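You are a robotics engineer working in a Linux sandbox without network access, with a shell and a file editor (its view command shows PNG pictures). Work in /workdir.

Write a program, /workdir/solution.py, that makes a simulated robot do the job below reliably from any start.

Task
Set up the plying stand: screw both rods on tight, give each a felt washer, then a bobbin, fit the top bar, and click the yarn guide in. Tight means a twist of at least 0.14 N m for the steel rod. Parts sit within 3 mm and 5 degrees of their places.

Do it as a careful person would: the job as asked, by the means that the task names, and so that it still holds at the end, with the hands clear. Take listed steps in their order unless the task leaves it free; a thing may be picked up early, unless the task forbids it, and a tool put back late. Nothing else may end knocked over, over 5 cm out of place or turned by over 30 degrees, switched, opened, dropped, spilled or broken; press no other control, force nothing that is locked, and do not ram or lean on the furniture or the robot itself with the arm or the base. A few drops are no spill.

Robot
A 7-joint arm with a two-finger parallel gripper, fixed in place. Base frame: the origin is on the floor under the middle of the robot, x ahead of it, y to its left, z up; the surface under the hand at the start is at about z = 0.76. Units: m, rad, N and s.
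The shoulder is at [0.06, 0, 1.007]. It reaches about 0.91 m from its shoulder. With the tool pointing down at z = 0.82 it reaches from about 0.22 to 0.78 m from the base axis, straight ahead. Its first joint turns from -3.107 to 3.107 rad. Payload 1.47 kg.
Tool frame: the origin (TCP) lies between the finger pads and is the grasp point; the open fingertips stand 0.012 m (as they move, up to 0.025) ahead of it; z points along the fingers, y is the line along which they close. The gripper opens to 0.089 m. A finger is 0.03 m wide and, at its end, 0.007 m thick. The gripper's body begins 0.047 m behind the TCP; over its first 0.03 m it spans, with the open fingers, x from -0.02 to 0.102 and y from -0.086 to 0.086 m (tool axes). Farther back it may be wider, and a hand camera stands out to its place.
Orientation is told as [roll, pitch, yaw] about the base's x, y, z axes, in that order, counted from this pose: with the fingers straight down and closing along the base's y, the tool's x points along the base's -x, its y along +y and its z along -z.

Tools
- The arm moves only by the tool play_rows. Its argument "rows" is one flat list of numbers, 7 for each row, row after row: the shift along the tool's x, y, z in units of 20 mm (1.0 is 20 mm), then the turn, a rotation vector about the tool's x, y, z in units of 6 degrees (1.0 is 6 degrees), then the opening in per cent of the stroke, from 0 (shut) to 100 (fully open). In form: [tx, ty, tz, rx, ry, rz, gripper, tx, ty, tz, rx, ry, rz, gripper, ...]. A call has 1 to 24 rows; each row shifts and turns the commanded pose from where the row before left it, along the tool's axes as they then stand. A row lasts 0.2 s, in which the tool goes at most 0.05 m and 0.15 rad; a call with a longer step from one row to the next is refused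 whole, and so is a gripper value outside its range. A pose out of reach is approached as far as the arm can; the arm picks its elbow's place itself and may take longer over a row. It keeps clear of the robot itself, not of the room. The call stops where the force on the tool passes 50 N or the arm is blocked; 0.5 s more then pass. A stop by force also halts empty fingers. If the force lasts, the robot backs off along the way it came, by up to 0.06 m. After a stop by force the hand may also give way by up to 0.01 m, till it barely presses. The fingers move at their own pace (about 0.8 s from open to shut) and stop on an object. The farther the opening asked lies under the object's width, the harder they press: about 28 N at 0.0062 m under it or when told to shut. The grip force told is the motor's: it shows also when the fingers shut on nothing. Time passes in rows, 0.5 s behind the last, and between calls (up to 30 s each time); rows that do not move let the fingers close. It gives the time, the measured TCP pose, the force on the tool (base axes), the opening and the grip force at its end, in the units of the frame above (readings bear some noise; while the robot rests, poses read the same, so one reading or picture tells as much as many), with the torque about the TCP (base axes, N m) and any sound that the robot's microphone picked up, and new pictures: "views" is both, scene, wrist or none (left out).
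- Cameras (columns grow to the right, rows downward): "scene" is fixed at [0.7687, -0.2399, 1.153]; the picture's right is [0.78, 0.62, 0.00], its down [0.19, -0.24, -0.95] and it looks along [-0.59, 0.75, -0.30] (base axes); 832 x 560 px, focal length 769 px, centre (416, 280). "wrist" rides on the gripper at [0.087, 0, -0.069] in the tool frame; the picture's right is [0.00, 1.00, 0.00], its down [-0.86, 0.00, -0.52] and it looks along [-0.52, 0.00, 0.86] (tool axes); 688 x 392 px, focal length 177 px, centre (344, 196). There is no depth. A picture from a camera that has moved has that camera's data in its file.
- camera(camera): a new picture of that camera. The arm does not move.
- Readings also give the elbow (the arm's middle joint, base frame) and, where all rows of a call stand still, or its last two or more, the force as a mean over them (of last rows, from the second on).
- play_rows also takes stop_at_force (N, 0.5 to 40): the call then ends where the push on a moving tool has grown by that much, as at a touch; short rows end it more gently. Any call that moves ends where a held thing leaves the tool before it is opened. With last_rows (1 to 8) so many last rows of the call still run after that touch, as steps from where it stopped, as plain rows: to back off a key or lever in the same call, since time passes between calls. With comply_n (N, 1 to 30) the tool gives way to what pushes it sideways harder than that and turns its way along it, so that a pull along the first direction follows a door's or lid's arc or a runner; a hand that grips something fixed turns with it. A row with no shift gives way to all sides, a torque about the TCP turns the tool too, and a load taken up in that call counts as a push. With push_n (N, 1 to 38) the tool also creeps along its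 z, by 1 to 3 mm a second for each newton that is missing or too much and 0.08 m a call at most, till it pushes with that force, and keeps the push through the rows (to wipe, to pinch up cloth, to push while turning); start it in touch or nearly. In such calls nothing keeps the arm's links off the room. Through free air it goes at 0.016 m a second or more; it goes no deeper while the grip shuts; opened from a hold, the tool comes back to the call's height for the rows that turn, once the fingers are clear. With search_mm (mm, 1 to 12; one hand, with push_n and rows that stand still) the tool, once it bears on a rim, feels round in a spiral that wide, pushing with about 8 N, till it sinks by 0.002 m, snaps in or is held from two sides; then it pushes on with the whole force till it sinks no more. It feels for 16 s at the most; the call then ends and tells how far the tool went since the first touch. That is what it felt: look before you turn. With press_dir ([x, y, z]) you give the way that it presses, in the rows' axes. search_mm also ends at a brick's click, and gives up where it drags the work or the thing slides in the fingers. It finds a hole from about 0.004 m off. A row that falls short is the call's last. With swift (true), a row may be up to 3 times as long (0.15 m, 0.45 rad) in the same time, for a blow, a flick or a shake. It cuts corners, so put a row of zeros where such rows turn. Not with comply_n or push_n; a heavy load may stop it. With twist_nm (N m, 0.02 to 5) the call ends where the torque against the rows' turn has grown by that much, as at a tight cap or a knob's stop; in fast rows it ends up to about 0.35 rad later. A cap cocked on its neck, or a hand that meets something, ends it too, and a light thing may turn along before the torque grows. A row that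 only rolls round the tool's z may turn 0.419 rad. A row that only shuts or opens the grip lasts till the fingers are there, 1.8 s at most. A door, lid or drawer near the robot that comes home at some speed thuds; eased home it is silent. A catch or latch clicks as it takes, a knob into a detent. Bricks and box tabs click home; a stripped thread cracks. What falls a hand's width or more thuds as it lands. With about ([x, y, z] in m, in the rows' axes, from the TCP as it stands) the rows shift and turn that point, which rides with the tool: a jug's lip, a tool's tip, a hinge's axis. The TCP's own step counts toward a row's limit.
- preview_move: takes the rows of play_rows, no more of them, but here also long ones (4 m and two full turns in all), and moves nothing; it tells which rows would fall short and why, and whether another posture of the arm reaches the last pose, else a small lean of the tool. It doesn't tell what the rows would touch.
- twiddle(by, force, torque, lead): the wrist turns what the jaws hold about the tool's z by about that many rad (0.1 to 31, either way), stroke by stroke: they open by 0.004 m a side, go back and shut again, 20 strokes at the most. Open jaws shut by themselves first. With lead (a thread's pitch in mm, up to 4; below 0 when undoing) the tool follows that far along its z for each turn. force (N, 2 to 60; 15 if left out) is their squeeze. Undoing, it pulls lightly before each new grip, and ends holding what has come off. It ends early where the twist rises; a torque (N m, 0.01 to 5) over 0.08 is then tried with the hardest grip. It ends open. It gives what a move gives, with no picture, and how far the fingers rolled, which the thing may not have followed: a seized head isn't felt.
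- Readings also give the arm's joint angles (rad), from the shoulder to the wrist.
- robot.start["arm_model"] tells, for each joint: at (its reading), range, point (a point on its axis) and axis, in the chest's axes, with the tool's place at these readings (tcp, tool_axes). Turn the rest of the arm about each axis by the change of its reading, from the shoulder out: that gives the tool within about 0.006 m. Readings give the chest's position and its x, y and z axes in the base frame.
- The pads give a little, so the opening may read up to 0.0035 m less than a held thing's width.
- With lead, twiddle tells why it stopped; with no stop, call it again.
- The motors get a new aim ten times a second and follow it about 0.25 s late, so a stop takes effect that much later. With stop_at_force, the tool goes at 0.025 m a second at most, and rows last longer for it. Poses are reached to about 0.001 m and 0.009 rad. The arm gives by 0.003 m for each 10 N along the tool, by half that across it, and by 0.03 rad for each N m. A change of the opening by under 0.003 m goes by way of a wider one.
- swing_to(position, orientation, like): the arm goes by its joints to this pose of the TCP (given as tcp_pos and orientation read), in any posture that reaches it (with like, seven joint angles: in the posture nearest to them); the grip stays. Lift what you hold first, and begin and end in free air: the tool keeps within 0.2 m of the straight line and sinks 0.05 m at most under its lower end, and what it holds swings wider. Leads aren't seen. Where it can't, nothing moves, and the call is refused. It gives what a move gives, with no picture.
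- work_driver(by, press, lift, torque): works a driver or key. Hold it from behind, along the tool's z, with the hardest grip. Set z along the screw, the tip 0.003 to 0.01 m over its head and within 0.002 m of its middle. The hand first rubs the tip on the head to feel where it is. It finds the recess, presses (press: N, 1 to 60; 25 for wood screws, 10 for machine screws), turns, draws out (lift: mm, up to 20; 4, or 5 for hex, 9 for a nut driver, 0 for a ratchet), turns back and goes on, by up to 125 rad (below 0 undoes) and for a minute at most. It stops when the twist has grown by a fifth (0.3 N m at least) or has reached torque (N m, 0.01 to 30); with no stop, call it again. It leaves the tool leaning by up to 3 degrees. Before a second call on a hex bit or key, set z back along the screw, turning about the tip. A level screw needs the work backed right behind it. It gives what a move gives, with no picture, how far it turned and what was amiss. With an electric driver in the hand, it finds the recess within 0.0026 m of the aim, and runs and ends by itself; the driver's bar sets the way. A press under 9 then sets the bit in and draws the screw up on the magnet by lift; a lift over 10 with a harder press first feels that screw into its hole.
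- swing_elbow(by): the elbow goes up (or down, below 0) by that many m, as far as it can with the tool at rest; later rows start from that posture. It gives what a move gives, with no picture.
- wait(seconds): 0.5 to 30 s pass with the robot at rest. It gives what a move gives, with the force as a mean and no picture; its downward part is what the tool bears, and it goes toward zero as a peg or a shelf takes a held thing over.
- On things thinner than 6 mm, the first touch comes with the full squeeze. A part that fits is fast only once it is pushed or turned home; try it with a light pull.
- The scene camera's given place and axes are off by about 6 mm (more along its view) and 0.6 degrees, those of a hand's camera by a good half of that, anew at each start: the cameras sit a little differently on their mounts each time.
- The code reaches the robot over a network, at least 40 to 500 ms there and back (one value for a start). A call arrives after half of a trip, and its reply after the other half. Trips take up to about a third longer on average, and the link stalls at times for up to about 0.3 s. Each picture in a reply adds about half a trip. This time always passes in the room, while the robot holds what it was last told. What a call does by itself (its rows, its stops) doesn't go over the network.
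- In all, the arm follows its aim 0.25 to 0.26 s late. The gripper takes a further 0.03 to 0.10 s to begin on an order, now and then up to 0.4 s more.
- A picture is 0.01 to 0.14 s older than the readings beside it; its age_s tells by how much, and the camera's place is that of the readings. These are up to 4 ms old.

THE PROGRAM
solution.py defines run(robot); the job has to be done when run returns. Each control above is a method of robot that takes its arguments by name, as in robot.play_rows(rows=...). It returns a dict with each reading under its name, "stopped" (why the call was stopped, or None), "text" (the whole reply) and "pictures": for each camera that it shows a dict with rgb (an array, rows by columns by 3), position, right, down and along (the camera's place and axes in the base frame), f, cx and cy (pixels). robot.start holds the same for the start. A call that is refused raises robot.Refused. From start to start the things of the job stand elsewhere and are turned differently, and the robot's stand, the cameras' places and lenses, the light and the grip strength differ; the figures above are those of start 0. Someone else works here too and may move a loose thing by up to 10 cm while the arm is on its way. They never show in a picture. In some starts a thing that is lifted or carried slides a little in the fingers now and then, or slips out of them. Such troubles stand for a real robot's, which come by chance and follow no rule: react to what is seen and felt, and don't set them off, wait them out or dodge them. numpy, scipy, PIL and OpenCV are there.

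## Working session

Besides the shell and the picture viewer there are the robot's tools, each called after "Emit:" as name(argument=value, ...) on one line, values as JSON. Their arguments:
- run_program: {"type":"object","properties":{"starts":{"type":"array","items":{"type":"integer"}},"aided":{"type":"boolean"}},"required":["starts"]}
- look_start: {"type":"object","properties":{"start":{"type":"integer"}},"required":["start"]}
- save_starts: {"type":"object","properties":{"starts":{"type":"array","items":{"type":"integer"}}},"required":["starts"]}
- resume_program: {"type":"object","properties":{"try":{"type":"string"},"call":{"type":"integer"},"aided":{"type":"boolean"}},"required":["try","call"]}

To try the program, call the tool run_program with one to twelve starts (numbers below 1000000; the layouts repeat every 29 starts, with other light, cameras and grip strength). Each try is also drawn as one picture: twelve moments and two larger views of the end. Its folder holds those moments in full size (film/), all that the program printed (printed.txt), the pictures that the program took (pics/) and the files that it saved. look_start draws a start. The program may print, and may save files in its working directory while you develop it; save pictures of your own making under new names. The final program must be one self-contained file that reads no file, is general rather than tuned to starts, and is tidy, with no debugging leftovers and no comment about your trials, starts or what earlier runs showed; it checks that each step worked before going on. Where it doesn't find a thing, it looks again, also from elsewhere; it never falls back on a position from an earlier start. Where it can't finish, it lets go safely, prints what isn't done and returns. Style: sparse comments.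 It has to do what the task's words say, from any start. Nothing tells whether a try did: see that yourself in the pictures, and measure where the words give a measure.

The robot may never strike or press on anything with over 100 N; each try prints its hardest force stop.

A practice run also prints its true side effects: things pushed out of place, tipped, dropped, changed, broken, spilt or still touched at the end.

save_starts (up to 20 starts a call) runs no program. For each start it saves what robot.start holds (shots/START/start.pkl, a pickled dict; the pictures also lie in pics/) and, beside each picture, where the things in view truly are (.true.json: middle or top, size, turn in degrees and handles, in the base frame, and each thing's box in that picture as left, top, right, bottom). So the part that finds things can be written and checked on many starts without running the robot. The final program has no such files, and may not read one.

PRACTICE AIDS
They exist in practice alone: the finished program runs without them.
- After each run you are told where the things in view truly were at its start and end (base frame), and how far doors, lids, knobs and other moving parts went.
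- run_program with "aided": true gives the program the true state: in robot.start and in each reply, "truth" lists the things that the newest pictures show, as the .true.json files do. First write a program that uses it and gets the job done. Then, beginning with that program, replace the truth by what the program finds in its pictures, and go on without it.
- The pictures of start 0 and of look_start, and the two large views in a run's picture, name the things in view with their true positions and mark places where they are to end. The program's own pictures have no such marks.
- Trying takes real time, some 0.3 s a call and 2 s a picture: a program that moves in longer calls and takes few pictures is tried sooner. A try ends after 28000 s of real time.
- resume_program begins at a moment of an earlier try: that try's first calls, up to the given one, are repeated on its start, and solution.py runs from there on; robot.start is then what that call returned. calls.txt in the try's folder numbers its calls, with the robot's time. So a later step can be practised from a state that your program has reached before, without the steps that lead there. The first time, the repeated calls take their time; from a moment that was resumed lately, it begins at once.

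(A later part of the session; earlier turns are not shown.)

```bash
cd /workdir; export OMP_NUM_THREADS=1; cat dev/ringshow.py; cat dev/ringset.py; sed -i 's/abs(np.degrees(d\[.pose.\]\[5\])-10)<3/abs(np.degrees(d["pose"][5])+10)<3/' dev/ringeval.py; time python3 dev/ringeval.py
```

```text
import sys,pickle,glob,numpy as np,cv2
sys.path[:0]=['/workdir/dev']; from data import grid; from lib import module
m=module(sorted(f[9:] for f in glob.glob('/workdir/src/[a-e]*.py')))
D=pickle.load(open('/workdir/dev/rings.pkl','rb'))
for d in D:
    d['picture']['rgb']=cv2.imdecode(d['picture']['png'],1); d['view']=m.View(d['picture'],d['mount'])
    tool=np.eye(4); tool[:3,:3]=m.axes_of(d['pose']); tool[:3,3]=d['pose'][:3]; d['tool']=tool; d['frame']=tool@d['local']
    d['off']=(d['truth']['yaw']-np.degrees(m.yaw_of(d['frame'])))%180-90
if __name__=='__main__':
    last={d['run']:d for d in D if d['stack']=='present'}
    S=sorted(last.values(),key=lambda d:-abs(d['off'])); S=[d for d in S if abs(d['off'])<30]; print(len(S),[round(d['off']) for d in S])
    ims=[]
    for d in S[:20]+S[20::3][:20]:
        u,v=d['view'].project(m.apply(d['frame'],(0,0,.0815)))
        im=cv2.resize(cv2.getRectSubPix(d['picture']['rgb'],(46,46),(float(u),float(v))),None,fx=4,fy=4,interpolation=cv2.INTER_CUBIC)[:,:,::-1].copy()
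        cv2.putText(im,'%d t%d'%(round(d['off']),round(np.degrees(d['pose'][5]))),(2,14),0,.5,(0,255,255),1); ims.append(im)
    cv2.imwrite('/workdir/v/ov.png',grid(ims,8))
import sys,pickle,glob,numpy as np
out=[]
for d in sorted(glob.glob('/workdir/runs/0[1-3]*')):
    try: L=pickle.load(open(d+'/log.pkl','rb'))
    except Exception: continue
    k=0
    for e in L:
        if 'picture' in e and e.get('truth') and 'fit_guide' in e.get('stack',()) and e.get('gap',1)<.022 and 'after' in e:
            g=[t for t in e['truth'] if t['name']=='yarn guide']
            held=[p for p in e['after'][2] if isinstance(p[0],str)]
            if g and held and k<4:
                k+=1; out.append(dict(run=d[14:],n=e['n'],stack=e['stack'][-2],picture=e['picture'],pose=e['pose'],gap=e['gap'],mount=e['after'][0],local=held[0][1],truth=g[0]))
pickle.dump(out,open('/workdir/dev/rings.pkl','wb')); print(len(out))
[-15, -10, -5, 10, 20]
{} pics n254 med 3.2 rms 6.0 >4: 0.30 | runs n72 rms 4.4 >4: 15
[(4, 0), (-4, -13), (4, 0), (-20, 0), (-8, 0), (-6, 0), (-2, -6), (-22, -23), (10, 12), (10, 0), (8, 7), (-4, -1), (-8, 0), (6, 0), (10, 14), (12, 14), (-4, 0), (-20, -12), (4, 0), (8, 13), (18, 20), (14, 21), (22, 22), (14, 15), (6, 3), (8, 1), (-6, 0), (-6, -6), (6, 12), (10, 0), (-12, -11), (-4, -1), (14, 8)]
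{'outer': 0} pics n254 med 2.4 rms 5.8 >4: 0.24 | runs n72 rms 6.4 >4: 15
{'outer': 0.5} pics n254 med 2.2 rms 5.2 >4: 0.22 | runs n72 rms 4.0 >4: 11
{'sat': 20} pics n254 med 2.3 rms 6.2 >4: 0.25 | runs n72 rms 4.3 >4: 11
{'sat': 50} pics n254 med 2.2 rms 6.2 >4: 0.25 | runs n72 rms 4.5 >4: 10
{'sat': 3} pics n254 med 3.8 rms 6.6 >4: 0.37 | runs n72 rms 4.8 >4: 17
{'sig': 0} pics n254 med 2.4 rms 5.3 >4: 0.24 | runs n72 rms 4.1 >4: 11
{'R': 0.0087} pics n254 med 3.6 rms 6.4 >4: 0.36 | runs n72 rms 5.4 >4: 20
{'r': 0.0018} pics n254 med 3.7 rms 6.7 >4: 0.32 | runs n72 rms 6.2 >4: 19
{'slack': 2.5} pics n254 med 2.5 rms 6.2 >4: 0.30 | runs n72 rms 5.4 >4: 17
real	4m15.111s
user	4m11.646s
sys	0m3.336s
```

```bash
cd /workdir; cat src/e1_handling.py
```

```text
@dataclass
class Grasp:
    """How a part is taken: the grip's height on it and its width there, the opening to come
    with, how far the pads reach below the grip, the lift that must be in reach, the hand's
    tilt with the part upright, the part's lean as it is taken, how much narrower it may read,
    how far from the middle the grip is, and the degrees by which the hand may roll."""
    height: float
    width: float
    opening: float
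    depth: float
    lift: float
    tilt: float = 0.0
    lean: float = 0.0
    give: float = 0.004
    along: float = 0.0
    rolls: tuple = (0,)

    @property
    def point(self):
        ahead = axes_of([0, 0, 0, 0, 0, self.tilt])[0]
        return pad_point(self.tilt + self.lean, self.width, self.depth) - self.along * ahead

    @property
    def hold(self):
        return hold_for(self.point, self.tilt, self.height)

    def tilted(self, *degrees, **changes):
        return [replace(self, tilt=tilt, **changes) for tilt in rad(degrees)]

    def sideways(self, *degrees, **changes):
        return [replace(grasp, lean=-np.sign(grasp.tilt) * np.pi / 2) for grasp in self.tilted(*degrees, **changes)]


SHAFT = Grasp(0.127, 0.010, 0.030, 0.024, 0.10, give=0.002)
FOOT = Grasp(0.013, 0.025, 0.040, 0.0105, 0.10, rad(39))
RING = Grasp(0.0815, 0.021, 0.031, 0.022, 0.07, give=0.019)
FLANGE = Grasp(0.096, 0.058, 0.076, 0.024, 0.12)
FLANKS = Grasp(0.009, 0.022, 0.036, 0.0065, 0.10, rolls=(0, -6, 6, -12, 12))
EDGE = Grasp(0.018, 0.014, 0.025, 0.004, 0.07, rolls=(0, -10, 10))
GRASPS = {
    "rod": SHAFT.tilted(0, -12, -20, -28, -36),
    "washer": Grasp(0.003, 0.038, 0.052, 0.0075, 0.10).tilted(0, -12, -20, -28, 12, -36, 24, -45, 36),
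    "bobbin": FLANGE.tilted(0, -12, -20, -28),
    "bar": FLANKS.tilted(0, -10, 10, -20, 20, -30, -36),
    "guide": RING.tilted(10, -10, 20, -20) + RING.tilted(10, -10, 0, -5, 5, -8, depth=0.011),
}
SIDES = {
    "rod": [Grasp(height, 0.010, 0.024, 0.0075, 0.07) for height in (0.075, 0.1, 0.055, 0.034, 0.122)]
    + [Grasp(height, 0.010, 0.020, 0.003, 0.07, rolls=(-15, 15)) for height in (0.075, 0.034, 0.122)]
    + [Grasp(0.006, 0.025, 0.036, 0.005, 0.07, rolls=(0, -15, 15))],
    "bobbin": [Grasp(height, 0.049, 0.070, 0.018, 0.07) for height in (0.065, 0.035)]
    + [Grasp(height, 0.049, opening, depth, 0.07, rolls=rolls) for height in (0.065, 0.035)
       for opening, depth, rolls in ((0.06, 0.009, (0, -12, 12)), (0.089, 0.012, (-30, 30)))],
    "guide": [Grasp(height, 0.018, 0.030, 0.0075, 0.07) for height in (0.055, 0.035, 0.022)],
}
RIGHTING_GRASPS = {
    "rod": SIDES["rod"][0].sideways(-55, 50, -68, 62, -80) + SIDES["rod"][1].sideways(-55, 50, -68, 62, -80, -87),
    "bobbin": SIDES["bobbin"][0].sideways(-55, 50, -68, -80),
    "guide": SIDES["guide"][0].sideways(-55, 50, -68, -80) + SIDES["guide"][1].sideways(-55, 50, -68),
}
HEADINGS = rad(np.arange(-175, 180, 5))
PITCH = 0.00125
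TURN = 2 * np.pi
TIGHT = 0.14
HOVER = 0.035
FALLEN_LEEWAY = 0.15

# Ways across: how far out they may run, and by what angle they step aside at the ends.
DETOURS = [(0.9, 0), (0.62, 0), (0.54, 0), (0.46, 0), (0.58, 0.12), (0.58, -0.12), (0.58, 0.22), (0.58, -0.22)]
# Rounds of viewpoints: degrees aside of the work's bearing, distance out, degrees of turn.
VIEWPOINTS = [[(-12, 0.5, 70), (0, 0.47, 0), (12, 0.5, -70)],
              [(32, 0.52, 0), (0, 0.58, 0), (-32, 0.52, 0)],
              [(-22, 0.38, 0), (22, 0.38, 0), (0, 0.5, 130)]]


def grasps_for(part):
    if part.lying:
        return RIGHTING_GRASPS[part.kind]
    return [grasp if part.holder else replace(grasp, depth=min(grasp.depth, grasp.height - 0.0005))
            for grasp in GRASPS[part.kind]]


def spare_grasps(part):
    """Grasps that are good enough to move a loose part to a better spot."""
    if part.lying:
        return [grasp for tilts in ((-90, 90), (-70, 70, -110, 110), (-52, 52, -128, 128), (-36, 36, -144, 144))
                for side in SIDES[part.kind] for grasp in side.sideways(*tilts)]
    if part.kind == "bar":
        plain = EDGE if part.edgewise else FLANKS
        return [grasp for along in (0, 0.03, -0.03, 0.06, -0.06)
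                for grasp in plain.tilted(0, -20, 20, -36, 36, -52, along=along, lift=0.07)]
    return FLANGE.tilted(0, -20, 20, -36, 36, -52, lift=0.07) if part.kind == "bobbin" else grasps_for(part)


class Handling:
    """Looking, carrying, taking and inserting, for any of the parts."""

    def __init__(self, robot):
        self.arm = Arm(robot)
        self.scene = Scene(robot, self.arm)
        self.side = work_bearing(robot.start)
        self.grasp = self.source = None
        self.failed = []

    def survey(self, parts, first=0):
        """Looks over the table, from ever other places, till these parts are accounted for."""
        arm, scene = self.arm, self.scene
        for viewpoints in np.roll(VIEWPOINTS, -first, axis=0):
            views = []
            for aside, radius, turn in viewpoints:
                pose = lookout(self.side + rad(aside), radius, rad(turn))
                if scene.held or apply(arm.tool, hand_points(arm.gap))[:, 2].min() < ROD_TOP + 0.06:
                    self.travel(pose)
                if not scene.held:
                    arm.swing(pose)
                views.append(scene.snap())
            parts = scene.account(views, lookout(self.side, 0.55), parts)
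            if not parts:
                return
        raise Lost(f"the {parts[0].kind} is nowhere to be seen")

    def sites(self):
        """Where the base is and where the parts came from; they mark out the work's room."""
        scene = self.scene
        return np.array([scene.base.local[:2, 3], *[scene.spot(part.home, 0)[:2] for part in scene.parts if part.home]])

    def beyond(self, poses):
        """The far side of the table as an obstacle: other things stand there."""
        outward = spin(self.side)[:, 0]
        far = np.max(np.vstack([self.sites(), poses[:, :2]]) @ outward)
        return block((far + 0.35) * outward, TABLE + 0.1, half=(0.3, 1), yaw=self.side)

    def merit(self, poses, grasp, lift, without=()):
        """Above zero where the hand has room and reach, 1 where it has plenty of both."""
        room = self.arm.kinematics.room
        reach = np.minimum(room(poses) - 0.05, room(raised(poses, lift)))
        blocks = self.scene.blocks(without)
        roll, tilt = np.abs(poses[:, 4:]).min(0)
        if roll > 0.5 or grasp.lean and tilt > 0.5:
            blocks.append(self.beyond(poses))
        space = clearance(poses, hand_points(grasp.opening), blocks) - 0.002
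        return np.minimum(np.tanh(reach / 0.3), np.tanh(space / 0.01))

    def highest(self, pose, level):
        """The pose raised towards level, as far as the arm reaches."""
        ladder = np.linspace(pose, raised(pose, max(0, level - pose[2])), 24)
        return ladder[max(0, np.cumprod(self.arm.kinematics.room(raised(ladder, 0.008)) > 0.03).sum() - 1)]

    def route(self, goal, opening=None):
        """Key poses to above the goal: over the top of everything, or round it where reach demands that."""
        arm, held = self.arm, self.scene.held
        points = hand_points(max(arm.gap, opening or 0))
        if held:
            points = np.vstack([points, apply(held.local, held.shell())])
        level = ROD_TOP + HOVER - (points @ axes_of([arm.pose, goal]).transpose(0, 2, 1))[..., 2].min()
        tops = np.array([self.highest(arm.pose, level), self.highest(goal, level)])
        best, route, blocks = 0.003, None, self.scene.blocks()
        for attitude in (arm.pose[4:], 0) if held else (0,):
            for limit, aside in () if route else DETOURS:
                steps = swung(tops, aside * (tops[:, 2] < level - 0.01))
                vias = swung(steps, 0, limit)
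                vias[:, 2] = np.maximum(vias[:, 2], level)
                if limit < 0.8:
                    vias[:, 4:] = attitude
                keys = [tops[0], steps[0], *vias, steps[1], tops[1]]
                path = between(keys, step=0.015)
                if arm.kinematics.room(path)[1:].min(initial=1) > 0:
                    space = clearance(path, points, blocks, 0.025).min()
                    if space > best + 0.001:
                        best, route = space, keys
                    if space > 0.02:
                        break
        return route

    def travel(self, goal, opening=None):
        arm, held, route = self.arm, self.scene.held, self.route(goal, opening)
        if not route:
            raise Trouble("no free way for the hand")
        for leg in (route[:3], route[3:], [goal]) if held else (route[:3], [*route[3:], goal]):
            clear = arm.play(between([arm.pose, *leg]))
            self.check_hold()
            if not clear:
                raise Trouble("the arm was stopped on its way")
            arm.opening = opening or arm.opening
        arm.raise_elbow()
        arm.settle(goal)

    def descend(self, point, goal, force=4):
        """Lowers a tool-frame point onto the goal, easing off sideways rubs; gives the height left."""
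        arm = self.arm
        for _ in range(12):
            before = arm.at(point)
            way = np.clip(goal - before, (-0.001, -0.001, -1), (0.001, 0.001, 0))
            if arm.shift(way, step=0.005, stop_at_force=force) or arm.clicked or before[2] - arm.at(point)[2] < 0.001:
                break
        return arm.at(point)[2] - goal[2]

    def pick_options(self, part, grasp):
        """The poses in which the part could be taken so, and their merits."""
        frame = self.scene.frame(part)
        point = apply(frame, grasp.height * UP)
        headings = bearing(point) + HEADINGS
        if part.kind in ("bar", "guide") or part.lying:
            headings = yaw_of(frame) + rad([0, 180] if part.kind == "bar" else [-90, 90])
        tilts = grasp.tilt + lean_of(frame, headings)
        poses = pose_for(point, grasp.point, headings, tilts, rad(grasp.rolls)[:, None]).reshape(-1, 6)
        slant = np.abs(axes_of(poses)[:, :, 1] @ frame[:3, 2])
        merits = self.merit(poses, grasp, grasp.lift, (part, *self.scene.under(point))) - 2 * slant
        if part.holder is None and part.home.holder:
            merits += FALLEN_LEEWAY
        for pose in self.failed:
            merits[np.all(np.abs(wrap(poses - pose)) < (0.012, 0.012, 0.012, 0.5, 0.05, 0.05), axis=1)] /= 2
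        return poses, merits

    def choose_grasp(self, part, placing, grasps, best=0.0):
        """The grasp that serves best both for taking the part and for placing it; early ones count more."""
        choice = None
        for rank, grasp in enumerate(grasps):
            weight = max(0.95, 1 - 0.6 / len(grasps)) ** rank
            if weight <= best:
                break
            merit = weight * min(1, self.pick_options(part, grasp)[1].max())
            if merit > best:
                merit = min(merit, weight * placing(grasp))
            if merit > best:
                best, choice = merit, grasp
        return choice

    def reach_round(self, part, grasp, pose):
        """Brings the open fingers down on both sides of the part, by sight."""
        arm, scene = self.arm, self.scene
        yaw, leeway = yaw_of(scene.frame(part)), 0.009 * part.lying

        def spot():
            return apply(scene.frame(part), grasp.height * UP)

        self.travel(raised(pose, min(grasp.lift, part.height - grasp.height + grasp.depth + 0.025)), grasp.opening)
        scene.look()
        if scene.misses(scene.root(part) if part.kind == "rod" else part):
            raise Trouble(f"the {part.kind} is not where it was")
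        heading = pose[3] + wrap(yaw_of(scene.frame(part)) - yaw)
        arm.settle(pose_for(np.r_[spot()[:2], arm.at(grasp.point)[2]], grasp.point, heading, pose[5], pose[4]))
        if self.descend(grasp.point, spot(), 3) > 0.004 + leeway:
            raise Trouble(f"the hand met something near the {part.kind}")
        scene.look()
        error = spot() - arm.at(grasp.point)
        if np.linalg.norm(error) > 0.006 + leeway:
            raise Trouble(f"the {part.kind} is not between the fingers")
        if np.linalg.norm(error) > 0.001:
            arm.shift(error, stop_at_force=5)

    def shut(self, part):
        self.arm.grip(0)
        if not self.grips():
            raise Trouble(f"the fingers missed the {part.kind}")

    def grips(self):
        return self.grasp.width - self.grasp.give < self.arm.gap < self.grasp.width + 0.003

    def pick(self, part, placing):
        """Takes the part so that it can be placed, after moving it to a better spot if need be."""
        grasps = grasps_for(part)
        grasp = self.choose_grasp(part, placing, grasps, 0.04 * (part.holder is None))
        if not grasp and part.holder is None:
            self.lay_out(part, [grasp for grasp in grasps if placing(grasp) > 0.05][:3])
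            grasp = self.choose_grasp(part, placing, grasps)
        self.lift(part, grasp)

    def lift(self, part, grasp):
        if not grasp:
            raise Cramped(f"no way to take the {part.kind} to its place")
        self.grasp = grasp
        poses, merits = self.pick_options(part, grasp)
        self.failed.append(poses[merits.argmax()])
        self.reach_round(part, grasp, self.failed[-1])
        self.shut(part)
        self.source, self.failed, self.arm.sounds = (self.arm.pose, self.scene.frame(part), part.holder), [], ""
        self.scene.take(part, self.grasp.height)
        self.arm.shift(0.03 * UP, step=0.008)
        self.check_hold()
        self.scene.look()
        self.scene.shake(0.7)

    def check_hold(self):
        if self.scene.held and not self.grips():
            raise Trouble(f"the {self.scene.held.kind} has slipped")

    def place_poses(self, hold, seat, height, turns=None, rolls=0.0):
        """Poses that put a held part's underside at height over a seat, turned so against its holder."""
        point = self.scene.spot(seat, height)
        headings = bearing(point) + HEADINGS if turns is None else yaw_of(self.scene.frame(seat.holder)) + turns
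        return holding(hold, point, headings, rolls)

    def present(self, seat, turn, roll=0.0):
        """Holds the part just over the entry to its seat, aligned by sight."""
        arm, scene = self.arm, self.scene
        part = scene.held

        def over(gap):
            return self.place_poses(part.local, seat, seat.entry + gap, turn, roll)[0]

        goal = over(HOVER)
        if np.linalg.norm(goal[:2] - arm.pose[:2]) > 0.015 or np.abs(wrap(goal - arm.pose)[3:]).max() > 0.1:
            self.travel(self.highest(over(0.015), goal[2]))
        if arm.pose[2] > over(0.011)[2]:
            self.check_hold()
            scene.look()
            arm.settle(np.r_[over(0)[:2], arm.pose[2], over(0)[3:]])
            if self.descend(part.local[:3, 3], scene.spot(seat, seat.entry + 0.008), 3) > 0.002:
                scene.feel(seat.entry)
        arm.shift(max(0, over(0.008)[2] - arm.pose[2]) * UP, step=0.01)
        self.check_hold()
        scene.look()
        if seat.holder and scene.misses(seat.holder):
            self.survey([seat.holder])
            raise Trouble(f"the {seat.holder.kind} is not where it was")
        arm.settle(over(0.003))

    def lower(self, seat, end, force=4):
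        """Lowers the held part into a seat, down to end or till it bears; gives the height it got to."""
        scene = self.scene
        height = end + self.descend(scene.held.local[:3, 3], scene.spot(seat, end), force)
        self.check_hold()
        if height > seat.entry - 0.002:
            scene.feel(seat.entry)
        if seat.holder:
            scene.jog(seat.holder, 0.7)
        scene.shake(0.4)
        return height

    def gauge(self, seat, turn):
        """Touches the held rod's foot on its peg, off centre, to feel how far down it hangs."""
        aside = replace(seat, at=seat.at + spin(turn) @ (0, 0.0075))
        self.present(aside, turn)
        self.lower(aside, seat.entry - 0.025, 3)
        self.scene.feel(seat.entry)

    def insert(self, seat, end, turn, roll=0.0):
        """Threads the held part into a seat down to end, trying around where it catches."""
        if self.scene.held.kind == "rod":
            self.gauge(seat, turn)
        offsets = [(0, 0)] * 2 + [spin(angle) @ (0.0011, 0) for angle in rad([0, 180, 60, 240, 120, 300])]
        deep = end + np.clip((seat.entry - end) / 2, 0.0035, 0.012)
        for attempt, offset in enumerate(offsets):
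            aim = replace(seat, at=np.add(seat.at, offset))
            self.present(aim, turn, roll)
            height = self.lower(aim, end)
            if height > deep and attempt in (3, 7):
                self.arm.press(6)
                height = self.lower(aim, end)
            if height < deep or self.arm.clicked:
                return
            if seat.entry - 0.008 < height < seat.entry - 0.002:
                self.scene.feel(seat.entry)
        raise Trouble(f"the {self.scene.held.kind} does not go on")

    def fit(self, part, seat, end, options):
        """Takes the part and inserts it in the best of the poses that options gives; gives its turn."""
        if part.holder is not HAND:
            self.pick(part, lambda grasp: options(grasp, grasp.hold)[1].max())
        poses, merits = options(self.grasp, part.local)
        if merits.max() < -0.1:
            self.put_back()
            raise Trouble(f"the {part.kind} has to be taken anew")
        upright = axes_of(poses[merits.argmax()]) @ part.local[:3, :3]
        heading, roll, _ = Rotation.from_matrix(upright).as_euler("ZXY")
        turn = heading - yaw_of(self.scene.frame(seat.holder))
        self.insert(seat, end if abs(roll) < 0.06 else seat.entry - 0.007, turn, roll)
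        return turn

    def release(self, seat, yaw=0.0):
        self.arm.grip(self.grasp.opening)
        self.scene.seat(self.scene.held, seat, yaw)

    def lay_out(self, part, wanted):
        """Moves a loose part to where there is room to take it with one of the wanted grasps.

        A bar that stands edgewise is tipped over there.
        """
        middles = [(a + b) / 2 for a, b in combinations_with_replacement(self.sites(), 2)]
        frames = np.array([part.resting(*spot, TABLE, yaw, part.lying) for yaw in HEADINGS[::6]
                           for spot in 0.04 * np.unique(np.round(np.divide(middles, 0.04)), axis=0)])
        x, y = frames[:, :2, 2 if part.lying else 0].T
        tip = rad(46) * part.edgewise

        def options(grasp, roll=0.0, limit=1.0):
            poses = pose_for((frames @ (0, 0, grasp.height, 1))[:, :3], grasp.point,
                             np.arctan2(y, x) + np.pi * (grasp.lean < 0), grasp.tilt + grasp.lean, roll)
            space = clearance(poses, apply(grasp.hold, part.shell()), self.scene.blocks((part,)))
            return poses, np.minimum(self.merit(poses, grasp, grasp.lift, (part,)), space / 0.02 - 0.5).clip(max=limit)

        good = np.max([options(grasp)[1] for grasp in wanted] or 0, axis=0)
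        self.lift(part, self.choose_grasp(part, lambda grasp: options(grasp, tip, good)[1].max(), spare_grasps(part)))
        poses, merits = options(self.grasp, tip, good)
        for best in np.argsort(-merits)[:12]:
            if merits[best] > 0 and self.route(raised(poses[best], 0.055)):
                self.source = poses[best], frames[best], None
                break
        self.let_go()
        if tip:
            self.arm.shift(-0.03 * self.arm.axes[:, 2])
            part.holder = part.local = None
            self.survey([part])

    def stand_up(self, part):
        """Sets a part that has fallen over back upright, where it came from."""
        def options(grasp, hold):
            poses = self.place_poses(hold, part.home, part.home.height)
            return poses, self.merit(poses, grasp, 0.07, (part,))

        self.release(part.home, self.fit(part, part.home, part.home.height - 0.002, options) + np.pi / 2)

    def recover(self, part, failures):
        """Takes stock of the table. A part that is still held well stays in the hand for a second try."""
        scene = self.scene
        if failures % 3 == 2 or not (scene.held and self.grips()):
            self.put_back()
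        if not scene.held:
            stray = part.holder is not scene.base and part not in scene.bodies()
            self.survey(scene.bodies() + [part] * stray, failures // 2)

    def allow_for_slip(self):
        """A part that has slipped has left the fingers, or else it hangs by a thinner end."""
        part = self.scene.held
        if part and self.arm.gap < 0.002:
            part.holder = part.local = None
        elif part and not self.grips():
            self.grasp = replace(self.grasp, width=self.arm.gap)
            self.scene.hang(0.042 if part.kind == "rod" else 0)

    def put_back(self):
        """Returns what the hand holds, by sight if it came from the board."""
        self.allow_for_slip()
        part, board = self.scene.held, self.scene.board
        if part and self.source[2] is board:
            self.insert(part.home, part.home.height - 0.002, self.source[0][3] - yaw_of(board.local))
            self.release(part.home, wrap(yaw_of(self.source[1]) - yaw_of(board.local)))
        self.let_go()

    def let_go(self):
        """Sets down what the hand holds where it was taken, and opens the fingers."""
        arm, scene = self.arm, self.scene
        self.allow_for_slip()
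        if scene.held:
            pose, frame, _ = self.source
            self.travel(raised(pose, 0.055))
            self.descend(np.zeros(3), pose[:3], 3)
            scene.stand(scene.held, frame, edgewise=scene.held.edgewise)
        if not arm.opening:
            arm.grip(self.grasp.opening)

    def withdraw(self):
        self.travel(lookout(self.side))
```

```bash
cd /workdir; cat src/b_parts.py src/d1_view.py src/d2_tracker.py
```

```text
@dataclass
class Solid:
    """An upright cylinder or box in a part's frame.

    The cue is the colour that marks it out. Of its outline the pictures are searched for the
    top, the bottom, the sides, and the crease between the top face and the near side.
    """
    low: float
    high: float
    radius: float = 0.0
    half: tuple = (0.0, 0.0)
    at: tuple = (0.0, 0.0)
    cue: str = ""
    edges: str = "top bottom sides"

    def rim(self):
        """Points round the solid, their outward normals and their spacing."""
        if self.radius:
            turn = np.linspace(0, 2 * np.pi, 36, endpoint=False)
            normals = np.column_stack([np.cos(turn), np.sin(turn)])
            return self.at + self.radius * normals, normals, self.radius * turn[1]
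        points, normals = [], []
        for normal in np.array([(1, 0), (0, 1), (-1, 0), (0, -1)]):
            reach = np.abs(normal[::-1]) @ self.half - 0.006
            for along in np.linspace(-reach, reach, int(2 * reach / 0.004) + 1):
                points.append(normal * self.half + along * normal[::-1])
                normals.append(normal)
        return np.array(points) + self.at, np.array(normals, float), 0.004

    def shell(self):
        points = self.rim()[0][::3]
        return np.vstack([np.column_stack([points, np.full(len(points), z)]) for z in (self.low, self.high)])

    def outline(self, eye):
        """The edges that show from eye, as rows of point, tangent, outward normal and spacing."""
        points, normals, spacing = self.rim()
        facing = np.sum((eye[:2] - points) * normals, axis=1) > 0
        above = eye[2] > self.high
        rims = {"top": (self.high, facing != above), "crease": (self.high, facing & above),
                "bottom": (self.low, facing != (eye[2] < self.low))}
        rows = [(*p, z, -n[1] * spacing, n[0] * spacing, 0, *n, 0)
                for name, (z, shown) in rims.items() if name in self.edges
                for p, n in zip(points[shown], normals[shown])]
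        towards = eye[:2] - self.at
        if "sides" in self.edges and 0 < self.radius < np.linalg.norm(towards):
            heights = np.arange(self.low + 0.002, self.high - 0.001, 0.004)
            for sign in (-1, 1):
                n = spin(sign * np.arccos(self.radius / np.linalg.norm(towards))) @ towards / np.linalg.norm(towards)
                rows += [(*(self.at + self.radius * n), z, 0, 0, 0.004, *n, 0) for z in heights]
        return np.reshape(rows, (-1, 3, 3))

    def hides(self, eye, points):
        """Whether the solid stands between the eye and these points, or nearly so."""
        ray = points - eye
        slab = (np.array([[self.low], [self.high]]) - eye[2]) / (ray[:, 2] + 1e-9)
        enter, leave = np.maximum(slab.min(0), 0), np.minimum(slab.max(0), 1 - 0.002 / np.linalg.norm(ray, axis=1))
        nearest = ray[:, :2] @ (self.at - eye[:2]) / (np.sum(ray[:, :2] ** 2, axis=1) + 1e-12)
        passes = eye[:2] + np.stack([enter, np.clip(nearest, enter, leave), leave])[..., None] * ray[:, :2]
        aside = np.linalg.norm(np.maximum(np.abs(passes - self.at) - self.half, 0), axis=-1).min(0)
        return (enter < leave) & (aside < self.radius + 0.0015)


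def disc(height, radius, at=(0.0, 0.0), cue="dark"):
    return Solid(height, height, radius, at=at, cue=cue, edges="top crease")


SOLIDS = {
    "base": [Solid(0, 0.029, half=(0.1, 0.055), cue="wood", edges="top crease"),
             disc(0.029, 0.0093, SOCKET, "brass"), disc(0.029, 0.0048, SOCKET),
             *[Solid(0.029, 0.038, 0.004, at=stud) for stud in STUDS]],
    "board": [Solid(0, 0.018, half=(0.055, 0.085), cue="bright", edges="top crease")],
    "rod": [disc(0.0153, 0.0122, cue="brass"), Solid(0.0007, 0.0155, 0.0122, cue="dull", edges="bottom sides"),
            Solid(0.016, 0.135, 0.005), Solid(0.135, 0.156, 0.003)],
    "washer": [Solid(0.0005, 0.0055, 0.0187, cue="red")],
    "bobbin": [Solid(0.0925, 0.0995, 0.0288, cue="pale"), Solid(0.008, 0.092, 0.0244, cue="purple", edges="sides"),
               Solid(0.0005, 0.0072, 0.0288, cue="pale")],
    "bar": [Solid(0, 0.014, half=(0.068, 0.011), cue="bright", edges="top crease"),
            disc(0.014, 0.0037, (-0.05, 0)), disc(0.014, 0.0037, (0.05, 0))],
    "guide": [Solid(0.015, 0.066, 0.009, cue="red", edges="bottom sides"),
              Solid(0, 0.014, 0.004), Solid(0.066, 0.092, 0.0105)],
}
LYING_SOLIDS = {
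    "rod": [Solid(0.0007, 0.0155, 0.0122, cue="brass"), Solid(0.016, 0.135, 0.005, cue="steel", edges="sides"),
            Solid(0.135, 0.156, 0.003, cue="steel", edges="top sides")],
    "bobbin": SOLIDS["bobbin"],
    "guide": [SOLIDS["guide"][0], Solid(0, 0.014, 0.004, cue="brass", edges="bottom sides"), SOLIDS["guide"][2]],
}
EDGEWISE_BAR = [Solid(0, 0.022, half=(0.068, 0.007), cue="bright", edges="top crease")]
HAND = "hand"


def placement(x, y, z, yaw=0.0):
    matrix = np.eye(4)
    matrix[:2, :2], matrix[:3, 3] = spin(yaw), (x, y, z)
    return matrix


def yaw_of(matrix):
    return np.arctan2(matrix[1, 0], matrix[0, 0])


def lean_of(matrix, headings):
    """How far a frame's z axis leans towards these headings."""
    x, y, z = matrix[:3, 2]
    return np.arctan2(x * np.cos(headings) + y * np.sin(headings), z)


def apply(matrix, points):
    return np.asarray(points) @ matrix[:3, :3].T + matrix[:3, 3]


@dataclass
class Seat:
    """A place for a part on a holder, or on the table if that is None. The heights are those
    of the part's underside when it sits, and when it begins to engage."""
    holder: object
    at: tuple
    height: float
    entry: float


@dataclass(eq=False)
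class Part:
    """A thing and its place on its holder: another thing, the hand, or none if it is loose.

    It came from its home and belongs on its goal. It is askew if it may lean on something.
    A bar that has fallen may stand edgewise.
    """
    kind: str
    holder: object = None
    local: np.ndarray = None
    askew: bool = False
    edgewise: bool = False
    home: Seat = None
    goal: Seat = None

    @property
    def lying(self):
        loose = self.holder is None and self.local is not None
        return loose and self.kind in LYING_SOLIDS and self.local[2, 2] < 0.7

    @property
    def solids(self):
        return EDGEWISE_BAR if self.edgewise else (LYING_SOLIDS if self.lying else SOLIDS)[self.kind]

    @property
    def height(self):
        return max(solid.high for solid in self.solids)

    def shell(self):
        return np.vstack([solid.shell() for solid in self.solids])

    def faces(self, lying):
        """The level shapes by which the part is sought from above."""
        if not lying:
            return EDGEWISE_BAR if self.edgewise else SOLIDS[self.kind][:1]
        solids = LYING_SOLIDS[self.kind][:2]
        return [Solid(0, solids[0].radius, half=(solid.radius, (solid.high - solid.low) / 2),
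                      at=(0, (self.height - solid.high - solid.low) / 2), cue=solid.cue) for solid in solids]

    def resting(self, x, y, ground, yaw, lying, lean=0.0):
        """The part's frame when it rests there on level ground, upright or on its side."""
        if not lying:
            return placement(x, y, ground, yaw)
        rise, slope = (0.0086, rad(3.6)) if self.kind == "rod" else (SOLIDS[self.kind][0].radius, 0)
        middle = placement(x, y, ground + rise)
        middle[:3, :3] = Rotation.from_euler("ZX", (yaw, np.pi / 2 + slope + lean)).as_matrix()
        return middle @ placement(0, 0, -self.height / 2)


# Mixes of red, green and blue that fall off from the inside of a thing to its outside.
CUES = {
    "wood": [(1, 0, -1)],
    "brass": [(0, 1, -1)],
    "dull": [(0, 0, -1)],
    "red": [(1, -1, 0)],
    "purple": [(0, -1, 1)],
    "pale": [(0, 0.6, 0), (0, 1, -1)],
    "bright": [(0.3, 0.3, 0)],
    "steel": [(0, 0, 0.6), (-0.3, 0, 0)],
    "dark": [(-0.5, -0.5, 0)],
}


def sample(image, pixels):
    x, y = np.moveaxis(np.clip(pixels, -1e4, 1e4).astype(np.float32), -1, 0)
    return cv2.remap(image, x, y, cv2.INTER_LINEAR) if x.size else x


class View:
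    """A picture; mount is the correction (shift and turn) to its camera's given place."""

    def __init__(self, picture, mount=np.zeros(6)):
        image = picture["rgb"].astype(np.float32)
        flat = image[::4, ::4].reshape(-1, 3)
        light = flat.mean(1)
        grey = flat[(np.ptp(flat, axis=1) < 0.22 * light) & (light > 30) & (light < 200)]
        self.image = image * (grey.mean() / grey.mean(0) if len(grey) > 100 else np.float32(1))
        self.free = np.pad(np.ones(np.subtract(image.shape[:2], 8), np.uint8), 4)
        self.given = np.column_stack([picture["right"], picture["down"], picture["along"]]), picture["position"]
        self.focus, self.centre = picture["f"], np.array([picture["cx"], picture["cy"]]) - 0.5
        self.adjust(mount)

    def adjust(self, mount):
        axes, place = self.given
        self.axes, self.eye = axes @ Rotation.from_rotvec(mount[3:]).as_matrix(), place + axes @ mount[:3]

    def project(self, points):
        local = (points - self.eye) @ self.axes
        return self.centre + self.focus * local[..., :2] / np.maximum(local[..., 2:], 1e-3)

    def cast(self, pixels, height):
        """Where the rays through these pixels meet the level at this height."""
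        rays = np.column_stack([(pixels - self.centre) / self.focus, np.ones(len(pixels))]) @ self.axes.T
        return self.eye + rays * (height - self.eye[2]) / np.minimum(rays[:, 2:], -1e-3)

    def mask_hand(self, tool, gap):
        left, right, body = hand_pieces(gap)[:3]
        for piece in (left, right, body + (0.003, 0, 0.005)):
            points = apply(tool, piece)
            corners = self.project(points[(points - self.eye) @ self.axes[:, 2] > 0.015])
            cv2.fillConvexPoly(self.free, cv2.convexHull(corners.round().astype(np.int32)), 0)

    def shows(self, points):
        return sample(self.free, self.project(points)[None])[0] > 0

    def crossings(self, pixels, normals, cue, reach):
        """The colour steps within reach along each normal: their offsets and strengths."""
        steps = np.arange(-round(2 * reach) - 2, round(2 * reach) + 3) / 2
        line = pixels[:, None] + steps[:, None] * normals[:, None]
        aside = normals[:, None, ::-1] * (1, -1)
        colours = sum(sample(self.image, line + k * aside) for k in (-1, 0, 1)) / 3
        fall = -2 * ndimage.gaussian_filter1d(colours, 1.2, axis=1, order=1, mode="nearest")
        fall = (fall @ np.transpose(CUES[cue])).max(-1)
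        before, here, after = fall[:, :-2], fall[:, 1:-1], fall[:, 2:]
        peak = (here >= before) & (here > after) & (here > 3)
        offsets = steps[1:-1] + 0.25 * (before - after) / np.minimum(before - 2 * here + after, -1e-6) * peak
        return offsets, peak * here ** 2 / (here ** 2 + 8 ** 2)

    def proposals(self, faces, around, span):
        """Likely places (x, y, yaw) of some level faces, from their rims in a view from straight above."""
        rims = [face.rim()[:2] for face in faces]
        cell = 0.003
        size = int(max(np.linalg.norm(points, axis=1).max() for points, _ in rims) / cell) + 2
        ticks = np.arange(-span - size * cell, span + size * cell, cell)
        grid = np.stack(np.broadcast_arrays(around[0] + ticks, around[1] + ticks[:, None], TABLE + faces[0].high), -1)
        pixels = self.project(grid)
        yaws = [0.0] if faces[0].radius else rad(np.arange(0, 180 * len(faces), 4))
        scores = np.zeros((len(yaws), len(ticks) - 2 * size, len(ticks) - 2 * size), np.float32)
        for face, (points, normals) in zip(faces, rims):
            plan = sample(self.image @ np.float32(CUES[face.cue][0]), pixels)
            slope = np.dstack([ndimage.gaussian_filter(plan, 1.2, order=order) for order in ((0, 1), (1, 0))])
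            slope *= sample(cv2.erode(self.free, np.ones((5, 5))), pixels)[..., None]
            slope /= -np.linalg.norm(slope, axis=2, keepdims=True) - 4
            for score, yaw in zip(scores, yaws):
                pattern = np.zeros((2 * size + 1, 2 * size + 1, 2), np.float32)
                column, row = (points @ spin(yaw).T / cell).round().astype(int).T + size
                pattern[row, column] = normals @ spin(yaw).T
                score += cv2.matchTemplate(slope, pattern, cv2.TM_CCORR) / len(points) / len(faces)
        best, turn = scores.max(0), scores.argmax(0)
        peaks = np.argwhere((best == ndimage.maximum_filter(best, 9)) & (best > 0.25))
        return [(*grid[row + size, column + size, :2], yaws[turn[row, column]])
                for row, column in sorted(peaks, key=lambda peak: -best[tuple(peak)])]


class Tracker:
    """A Kalman filter for the camera's mounting and the parts' places, fed by edges in pictures.

    Each has six entries in the state, a shift and a turn, in the axes of what holds it.
    """

    def __init__(self, arm, parts):
        self.arm, self.parts = arm, parts
        self.mount = np.zeros(6)
        self.spread = np.zeros((6 * len(parts) + 6,) * 2)
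        self.spread[:6, :6] = np.diag([0.003] * 3 + [0.006] * 3) ** 2

    def frame(self, part):
        if part is None or part is HAND:
            return np.eye(4) if part is None else self.arm.tool
        return self.frame(part.holder) @ part.local

    def root(self, part):
        return part if part.holder in (None, HAND) else self.root(part.holder)

    def family(self, body):
        return [part for part in self.parts if self.root(part) is body]

    def placed(self):
        return [part for part in self.parts if self.root(part).local is not None]

    def slot(self, part):
        first = 6 * self.parts.index(part) + 6
        return slice(first, first + 6)

    def state(self):
        places = [(part.holder, part.local, part.askew, part.edgewise) for part in self.parts]
        return self.mount, self.spread.copy(), places

    def restore(self, state):
        self.mount, self.spread = state[0], state[1].copy()
        for part, place in zip(self.parts, state[2]):
            part.holder, part.local, part.askew, part.edgewise = place

    def set_place(self, part, local, shift, turn, pivot=0.0):
        part.local = local
        self.spread[self.slot(part)] = self.spread[:, self.slot(part)] = 0
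        self.loosen(part, shift, turn, pivot)

    def loosen(self, part, shift, turn, pivot=0.0):
        """Adds doubt in mm, and in degrees about a point on the part's axis: along the room's
        axes for a loose part, else along its own."""
        axes = part.local[:3, :3] if part.holder else np.eye(3)
        modes = np.block([[axes, np.cross(axes.T, -pivot * part.local[:3, 2]).T], [0 * axes, axes]])
        modes *= np.r_[np.multiply(shift, 0.001), rad(turn)]
        self.spread[self.slot(part), self.slot(part)] += modes @ modes.T

    def nudge(self, step):
        self.mount = self.mount + step[:6]
        for part in self.placed():
            shift, turn = step[self.slot(part)].reshape(2, 3)
            part.local = part.local.copy()
            part.local[:3, 3] += shift
            part.local[:3, :3] = Rotation.from_rotvec(turn).as_matrix() @ part.local[:3, :3]

    def gradient(self, part, points, ways):
        """How the state moves these points of the part along these directions."""
        rows = np.zeros((len(points), len(self.spread)))
        while part not in (None, HAND):
            axes = self.frame(part.holder)[:3, :3]
            lever = points - self.frame(part)[:3, 3]
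            rows[:, self.slot(part)] = np.hstack([ways @ axes, np.cross(lever, ways) @ axes])
            part = part.holder
        return rows

    def measure(self, part, height):
        """Takes in that the part's underside is at this height."""
        origin = self.frame(part)[:3, 3]
        row = self.gradient(part, origin[None], UP[None])[0]
        gain = self.spread @ row / (row @ self.spread @ row + 0.0005 ** 2)
        self.spread -= np.outer(gain, row @ self.spread)
        self.nudge(gain * (height - origin[2]))

    def marks(self, view, parts):
        """For each solid, the pixels of its edges in view, their normals, gradients and weights."""
        view.adjust(self.mount)
        owners, rows = [], []
        for part in parts:
            frame = self.frame(part)
            for solid in (solid for solid in part.solids if solid.cue):
                owners.append((part, solid))
                rows.append(solid.outline(apply(np.linalg.inv(frame), view.eye)) @ frame[:3, :3].T)
                rows[-1][:, 0] += frame[:3, 3]
        index = np.repeat(np.arange(len(rows)), [len(group) for group in rows])
        points, tangents, outward = np.vstack(rows).transpose(1, 0, 2)
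        pixels = view.project(points)
        shown = view.shows(points)
        for part in self.placed():
            back = np.linalg.inv(self.frame(part))
            for solid in (solid for solid in part.solids if solid.high > solid.low):
                own = np.array([p is part and s is solid for p, s in owners])[index]
                shown[shown] = own[shown] | ~solid.hides(apply(back, view.eye), apply(back, points[shown]))
        along = view.project(points + tangents / 10) - pixels
        length = np.linalg.norm(along, axis=1) + 1e-9
        normals = along[:, ::-1] * (1, -1) / length[:, None]
        normals *= np.sign(np.sum(normals * (view.project(points + outward / 1000) - pixels), axis=1))[:, None]
        local = (points - view.eye) @ view.axes
        pull = np.column_stack([view.focus * normals, -np.sum(normals * (pixels - view.centre), axis=1)])
        pull /= local[:, 2:]
        marks = []
        for number, (part, solid) in enumerate(owners):
            mine = shown & (index == number)
            if 10 * length[mine].sum() > 8:
                gradient = self.gradient(part, points[mine], pull[mine] @ view.axes.T)
                gradient[:, :6] = -np.hstack([pull[mine], np.cross(local[mine], pull[mine])])
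                marks.append((part, solid, pixels[mine], normals[mine], gradient, np.minimum(1, 10 * length[mine] / 3)))
        return marks

    def fit(self, view, parts):
        """Moves the estimate onto the picture's edges. Gives the share of the outline that was
        found, how much of the outline is in view, and the move's square in standard deviations."""
        size, total, narrowing = len(self.spread), np.zeros(len(self.spread)), 1.5
        for _ in range(3):
            marks = self.marks(view, parts) if parts else []
            if not marks:
                return 0.0, 0.0, 0.0
            # Each solid may also look a little swollen or shifted in one picture.
            slack = [np.column_stack([np.full(len(normals), 1.5 if part.holder is HAND else 0.3), 0.12 * normals])
                     for part, _, _, normals, *_ in marks]
            rows = np.hstack([np.vstack([mark[4] for mark in marks]), linalg.block_diag(*slack)])
            prior = linalg.block_diag(self.spread, np.eye(3 * len(marks)))
            doubt = np.sqrt(np.sum(rows @ prior * rows, axis=1)).clip(0, 8)
            reach = 2.5 + 2 * narrowing * doubt.max()
            found = [view.crossings(pixels, normals, solid.cue, reach) for _, solid, pixels, normals, *_ in marks]
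            offsets, strengths = (np.vstack(half) for half in zip(*found))
            weights = np.concatenate([mark[5] for mark in marks])
            start = np.r_[total, np.zeros(3 * len(marks))]
            step = np.zeros(len(prior))
            for _ in range(4):
                width = np.maximum(0.8, narrowing * doubt)
                narrowing *= 0.72
                trust = strengths * np.exp(-0.5 * ((offsets - (rows @ step)[:, None]) / width[:, None]) ** 2)
                offset, trust = offsets[np.arange(len(rows)), trust.argmax(1)], trust.max(1)
                weighted = rows.T * weights * trust / (0.5 * width) ** 2
                posterior = np.linalg.solve(np.eye(len(prior)) + prior @ weighted @ rows, prior)
                step = posterior @ weighted @ (offset + rows @ start) - start
            self.nudge(step[:size])
            total += step[:size]
        self.spread = (posterior + posterior.T)[:size, :size] / 2
        ends = np.cumsum([0] + [len(mark[5]) for mark in marks[:-1]])
        amounts = np.add.reduceat(weights, ends)
        share = np.average(np.add.reduceat(weights * trust, ends) / amounts, weights=amounts ** 0.5)
        return share, amounts.sum(), total @ (weighted @ (offset - rows @ step))[:size]

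    def fit_all(self, views, parts):
        shares, amounts, strains = np.transpose([self.fit(view, parts) for view in views])
        return shares @ amounts / (amounts.sum() + 1e-9), amounts.sum(), strains.sum()

    def trial(self, views, parts):
        state = self.state()
        result = self.fit_all(views, parts)
        self.restore(state)
        return result
```

```bash
cd /workdir; export OMP_NUM_THREADS=1; python3 dev/ringshow.py; python3 - <<'E'
import sys; sys.path[:0]=['/workdir/dev']
from ringshow import *
runs={}
for d in D: runs.setdefault(d['run'],[]).append(d)
rows=[]
for r,v in runs.items():
    if v[0]['stack']=='lift' and any(d['stack']=='present' for d in v):
        p=[d for d in v if d['stack']=='present'][0]
        rows.append((round(p['off'],1),round(v[0]['off'],1),round(1000*v[0]['gap'],2),round(1000*p['gap'],2),r,round(np.degrees(p['pose'][5]))))
for r in sorted(rows,key=lambda r:-abs(r[0]))[:45]: print(r)
print(len(rows))
E
```

```text
87 [-23, 22, 20, 18, 15, 14, 14, -13, 13, -12, 12, 12, -11, -11, 9, 7, -6, -5, 3, 1, -1, -1, 1, 1, 1, -1, -1, -1, 1, -1, -1, 0, 0, 0, 0, 0, 0, 0, 0, 0, 0, 0, 0, 0, 0, 0, 0, 0, 0, 0, 0, 0, 0, 0, 0, 0, 0, 0, 0, 0, 0, 0, 0, 0, 0, 0, 0, 0, 0, 0, 0, 0, 0, 0, 0, 0, 0, 0, 0, 0, 0, 0, 0, 0, 0, 0, 0]
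(np.float64(-10.6), np.float64(0.2), 19.1, 18.8, '036_start12', 10)
(np.float64(7.8), np.float64(0.3), 19.1, 19.1, '036_start3', 10)
(np.float64(-1.4), np.float64(-1.8), 19.6, 19.6, '036_start0', 10)
(np.float64(-0.6), np.float64(-0.2), 19.4, 19.4, '036_start14', 10)
(np.float64(0.6), np.float64(-0.3), 19.0, 19.0, '036_start27', 10)
(np.float64(-0.3), np.float64(-0.2), 19.4, 19.4, '036_start10', 10)
(np.float64(-0.3), np.float64(0.3), 19.1, 19.1, '036_start16', 10)
(np.float64(-0.2), np.float64(0.1), 18.9, 18.9, '036_start23', 20)
(np.float64(0.2), np.float64(-0.0), 19.2, 19.2, '036_start5', 10)
(np.float64(-0.2), np.float64(-0.1), 19.3, 19.3, '036_start7', 10)
10
```

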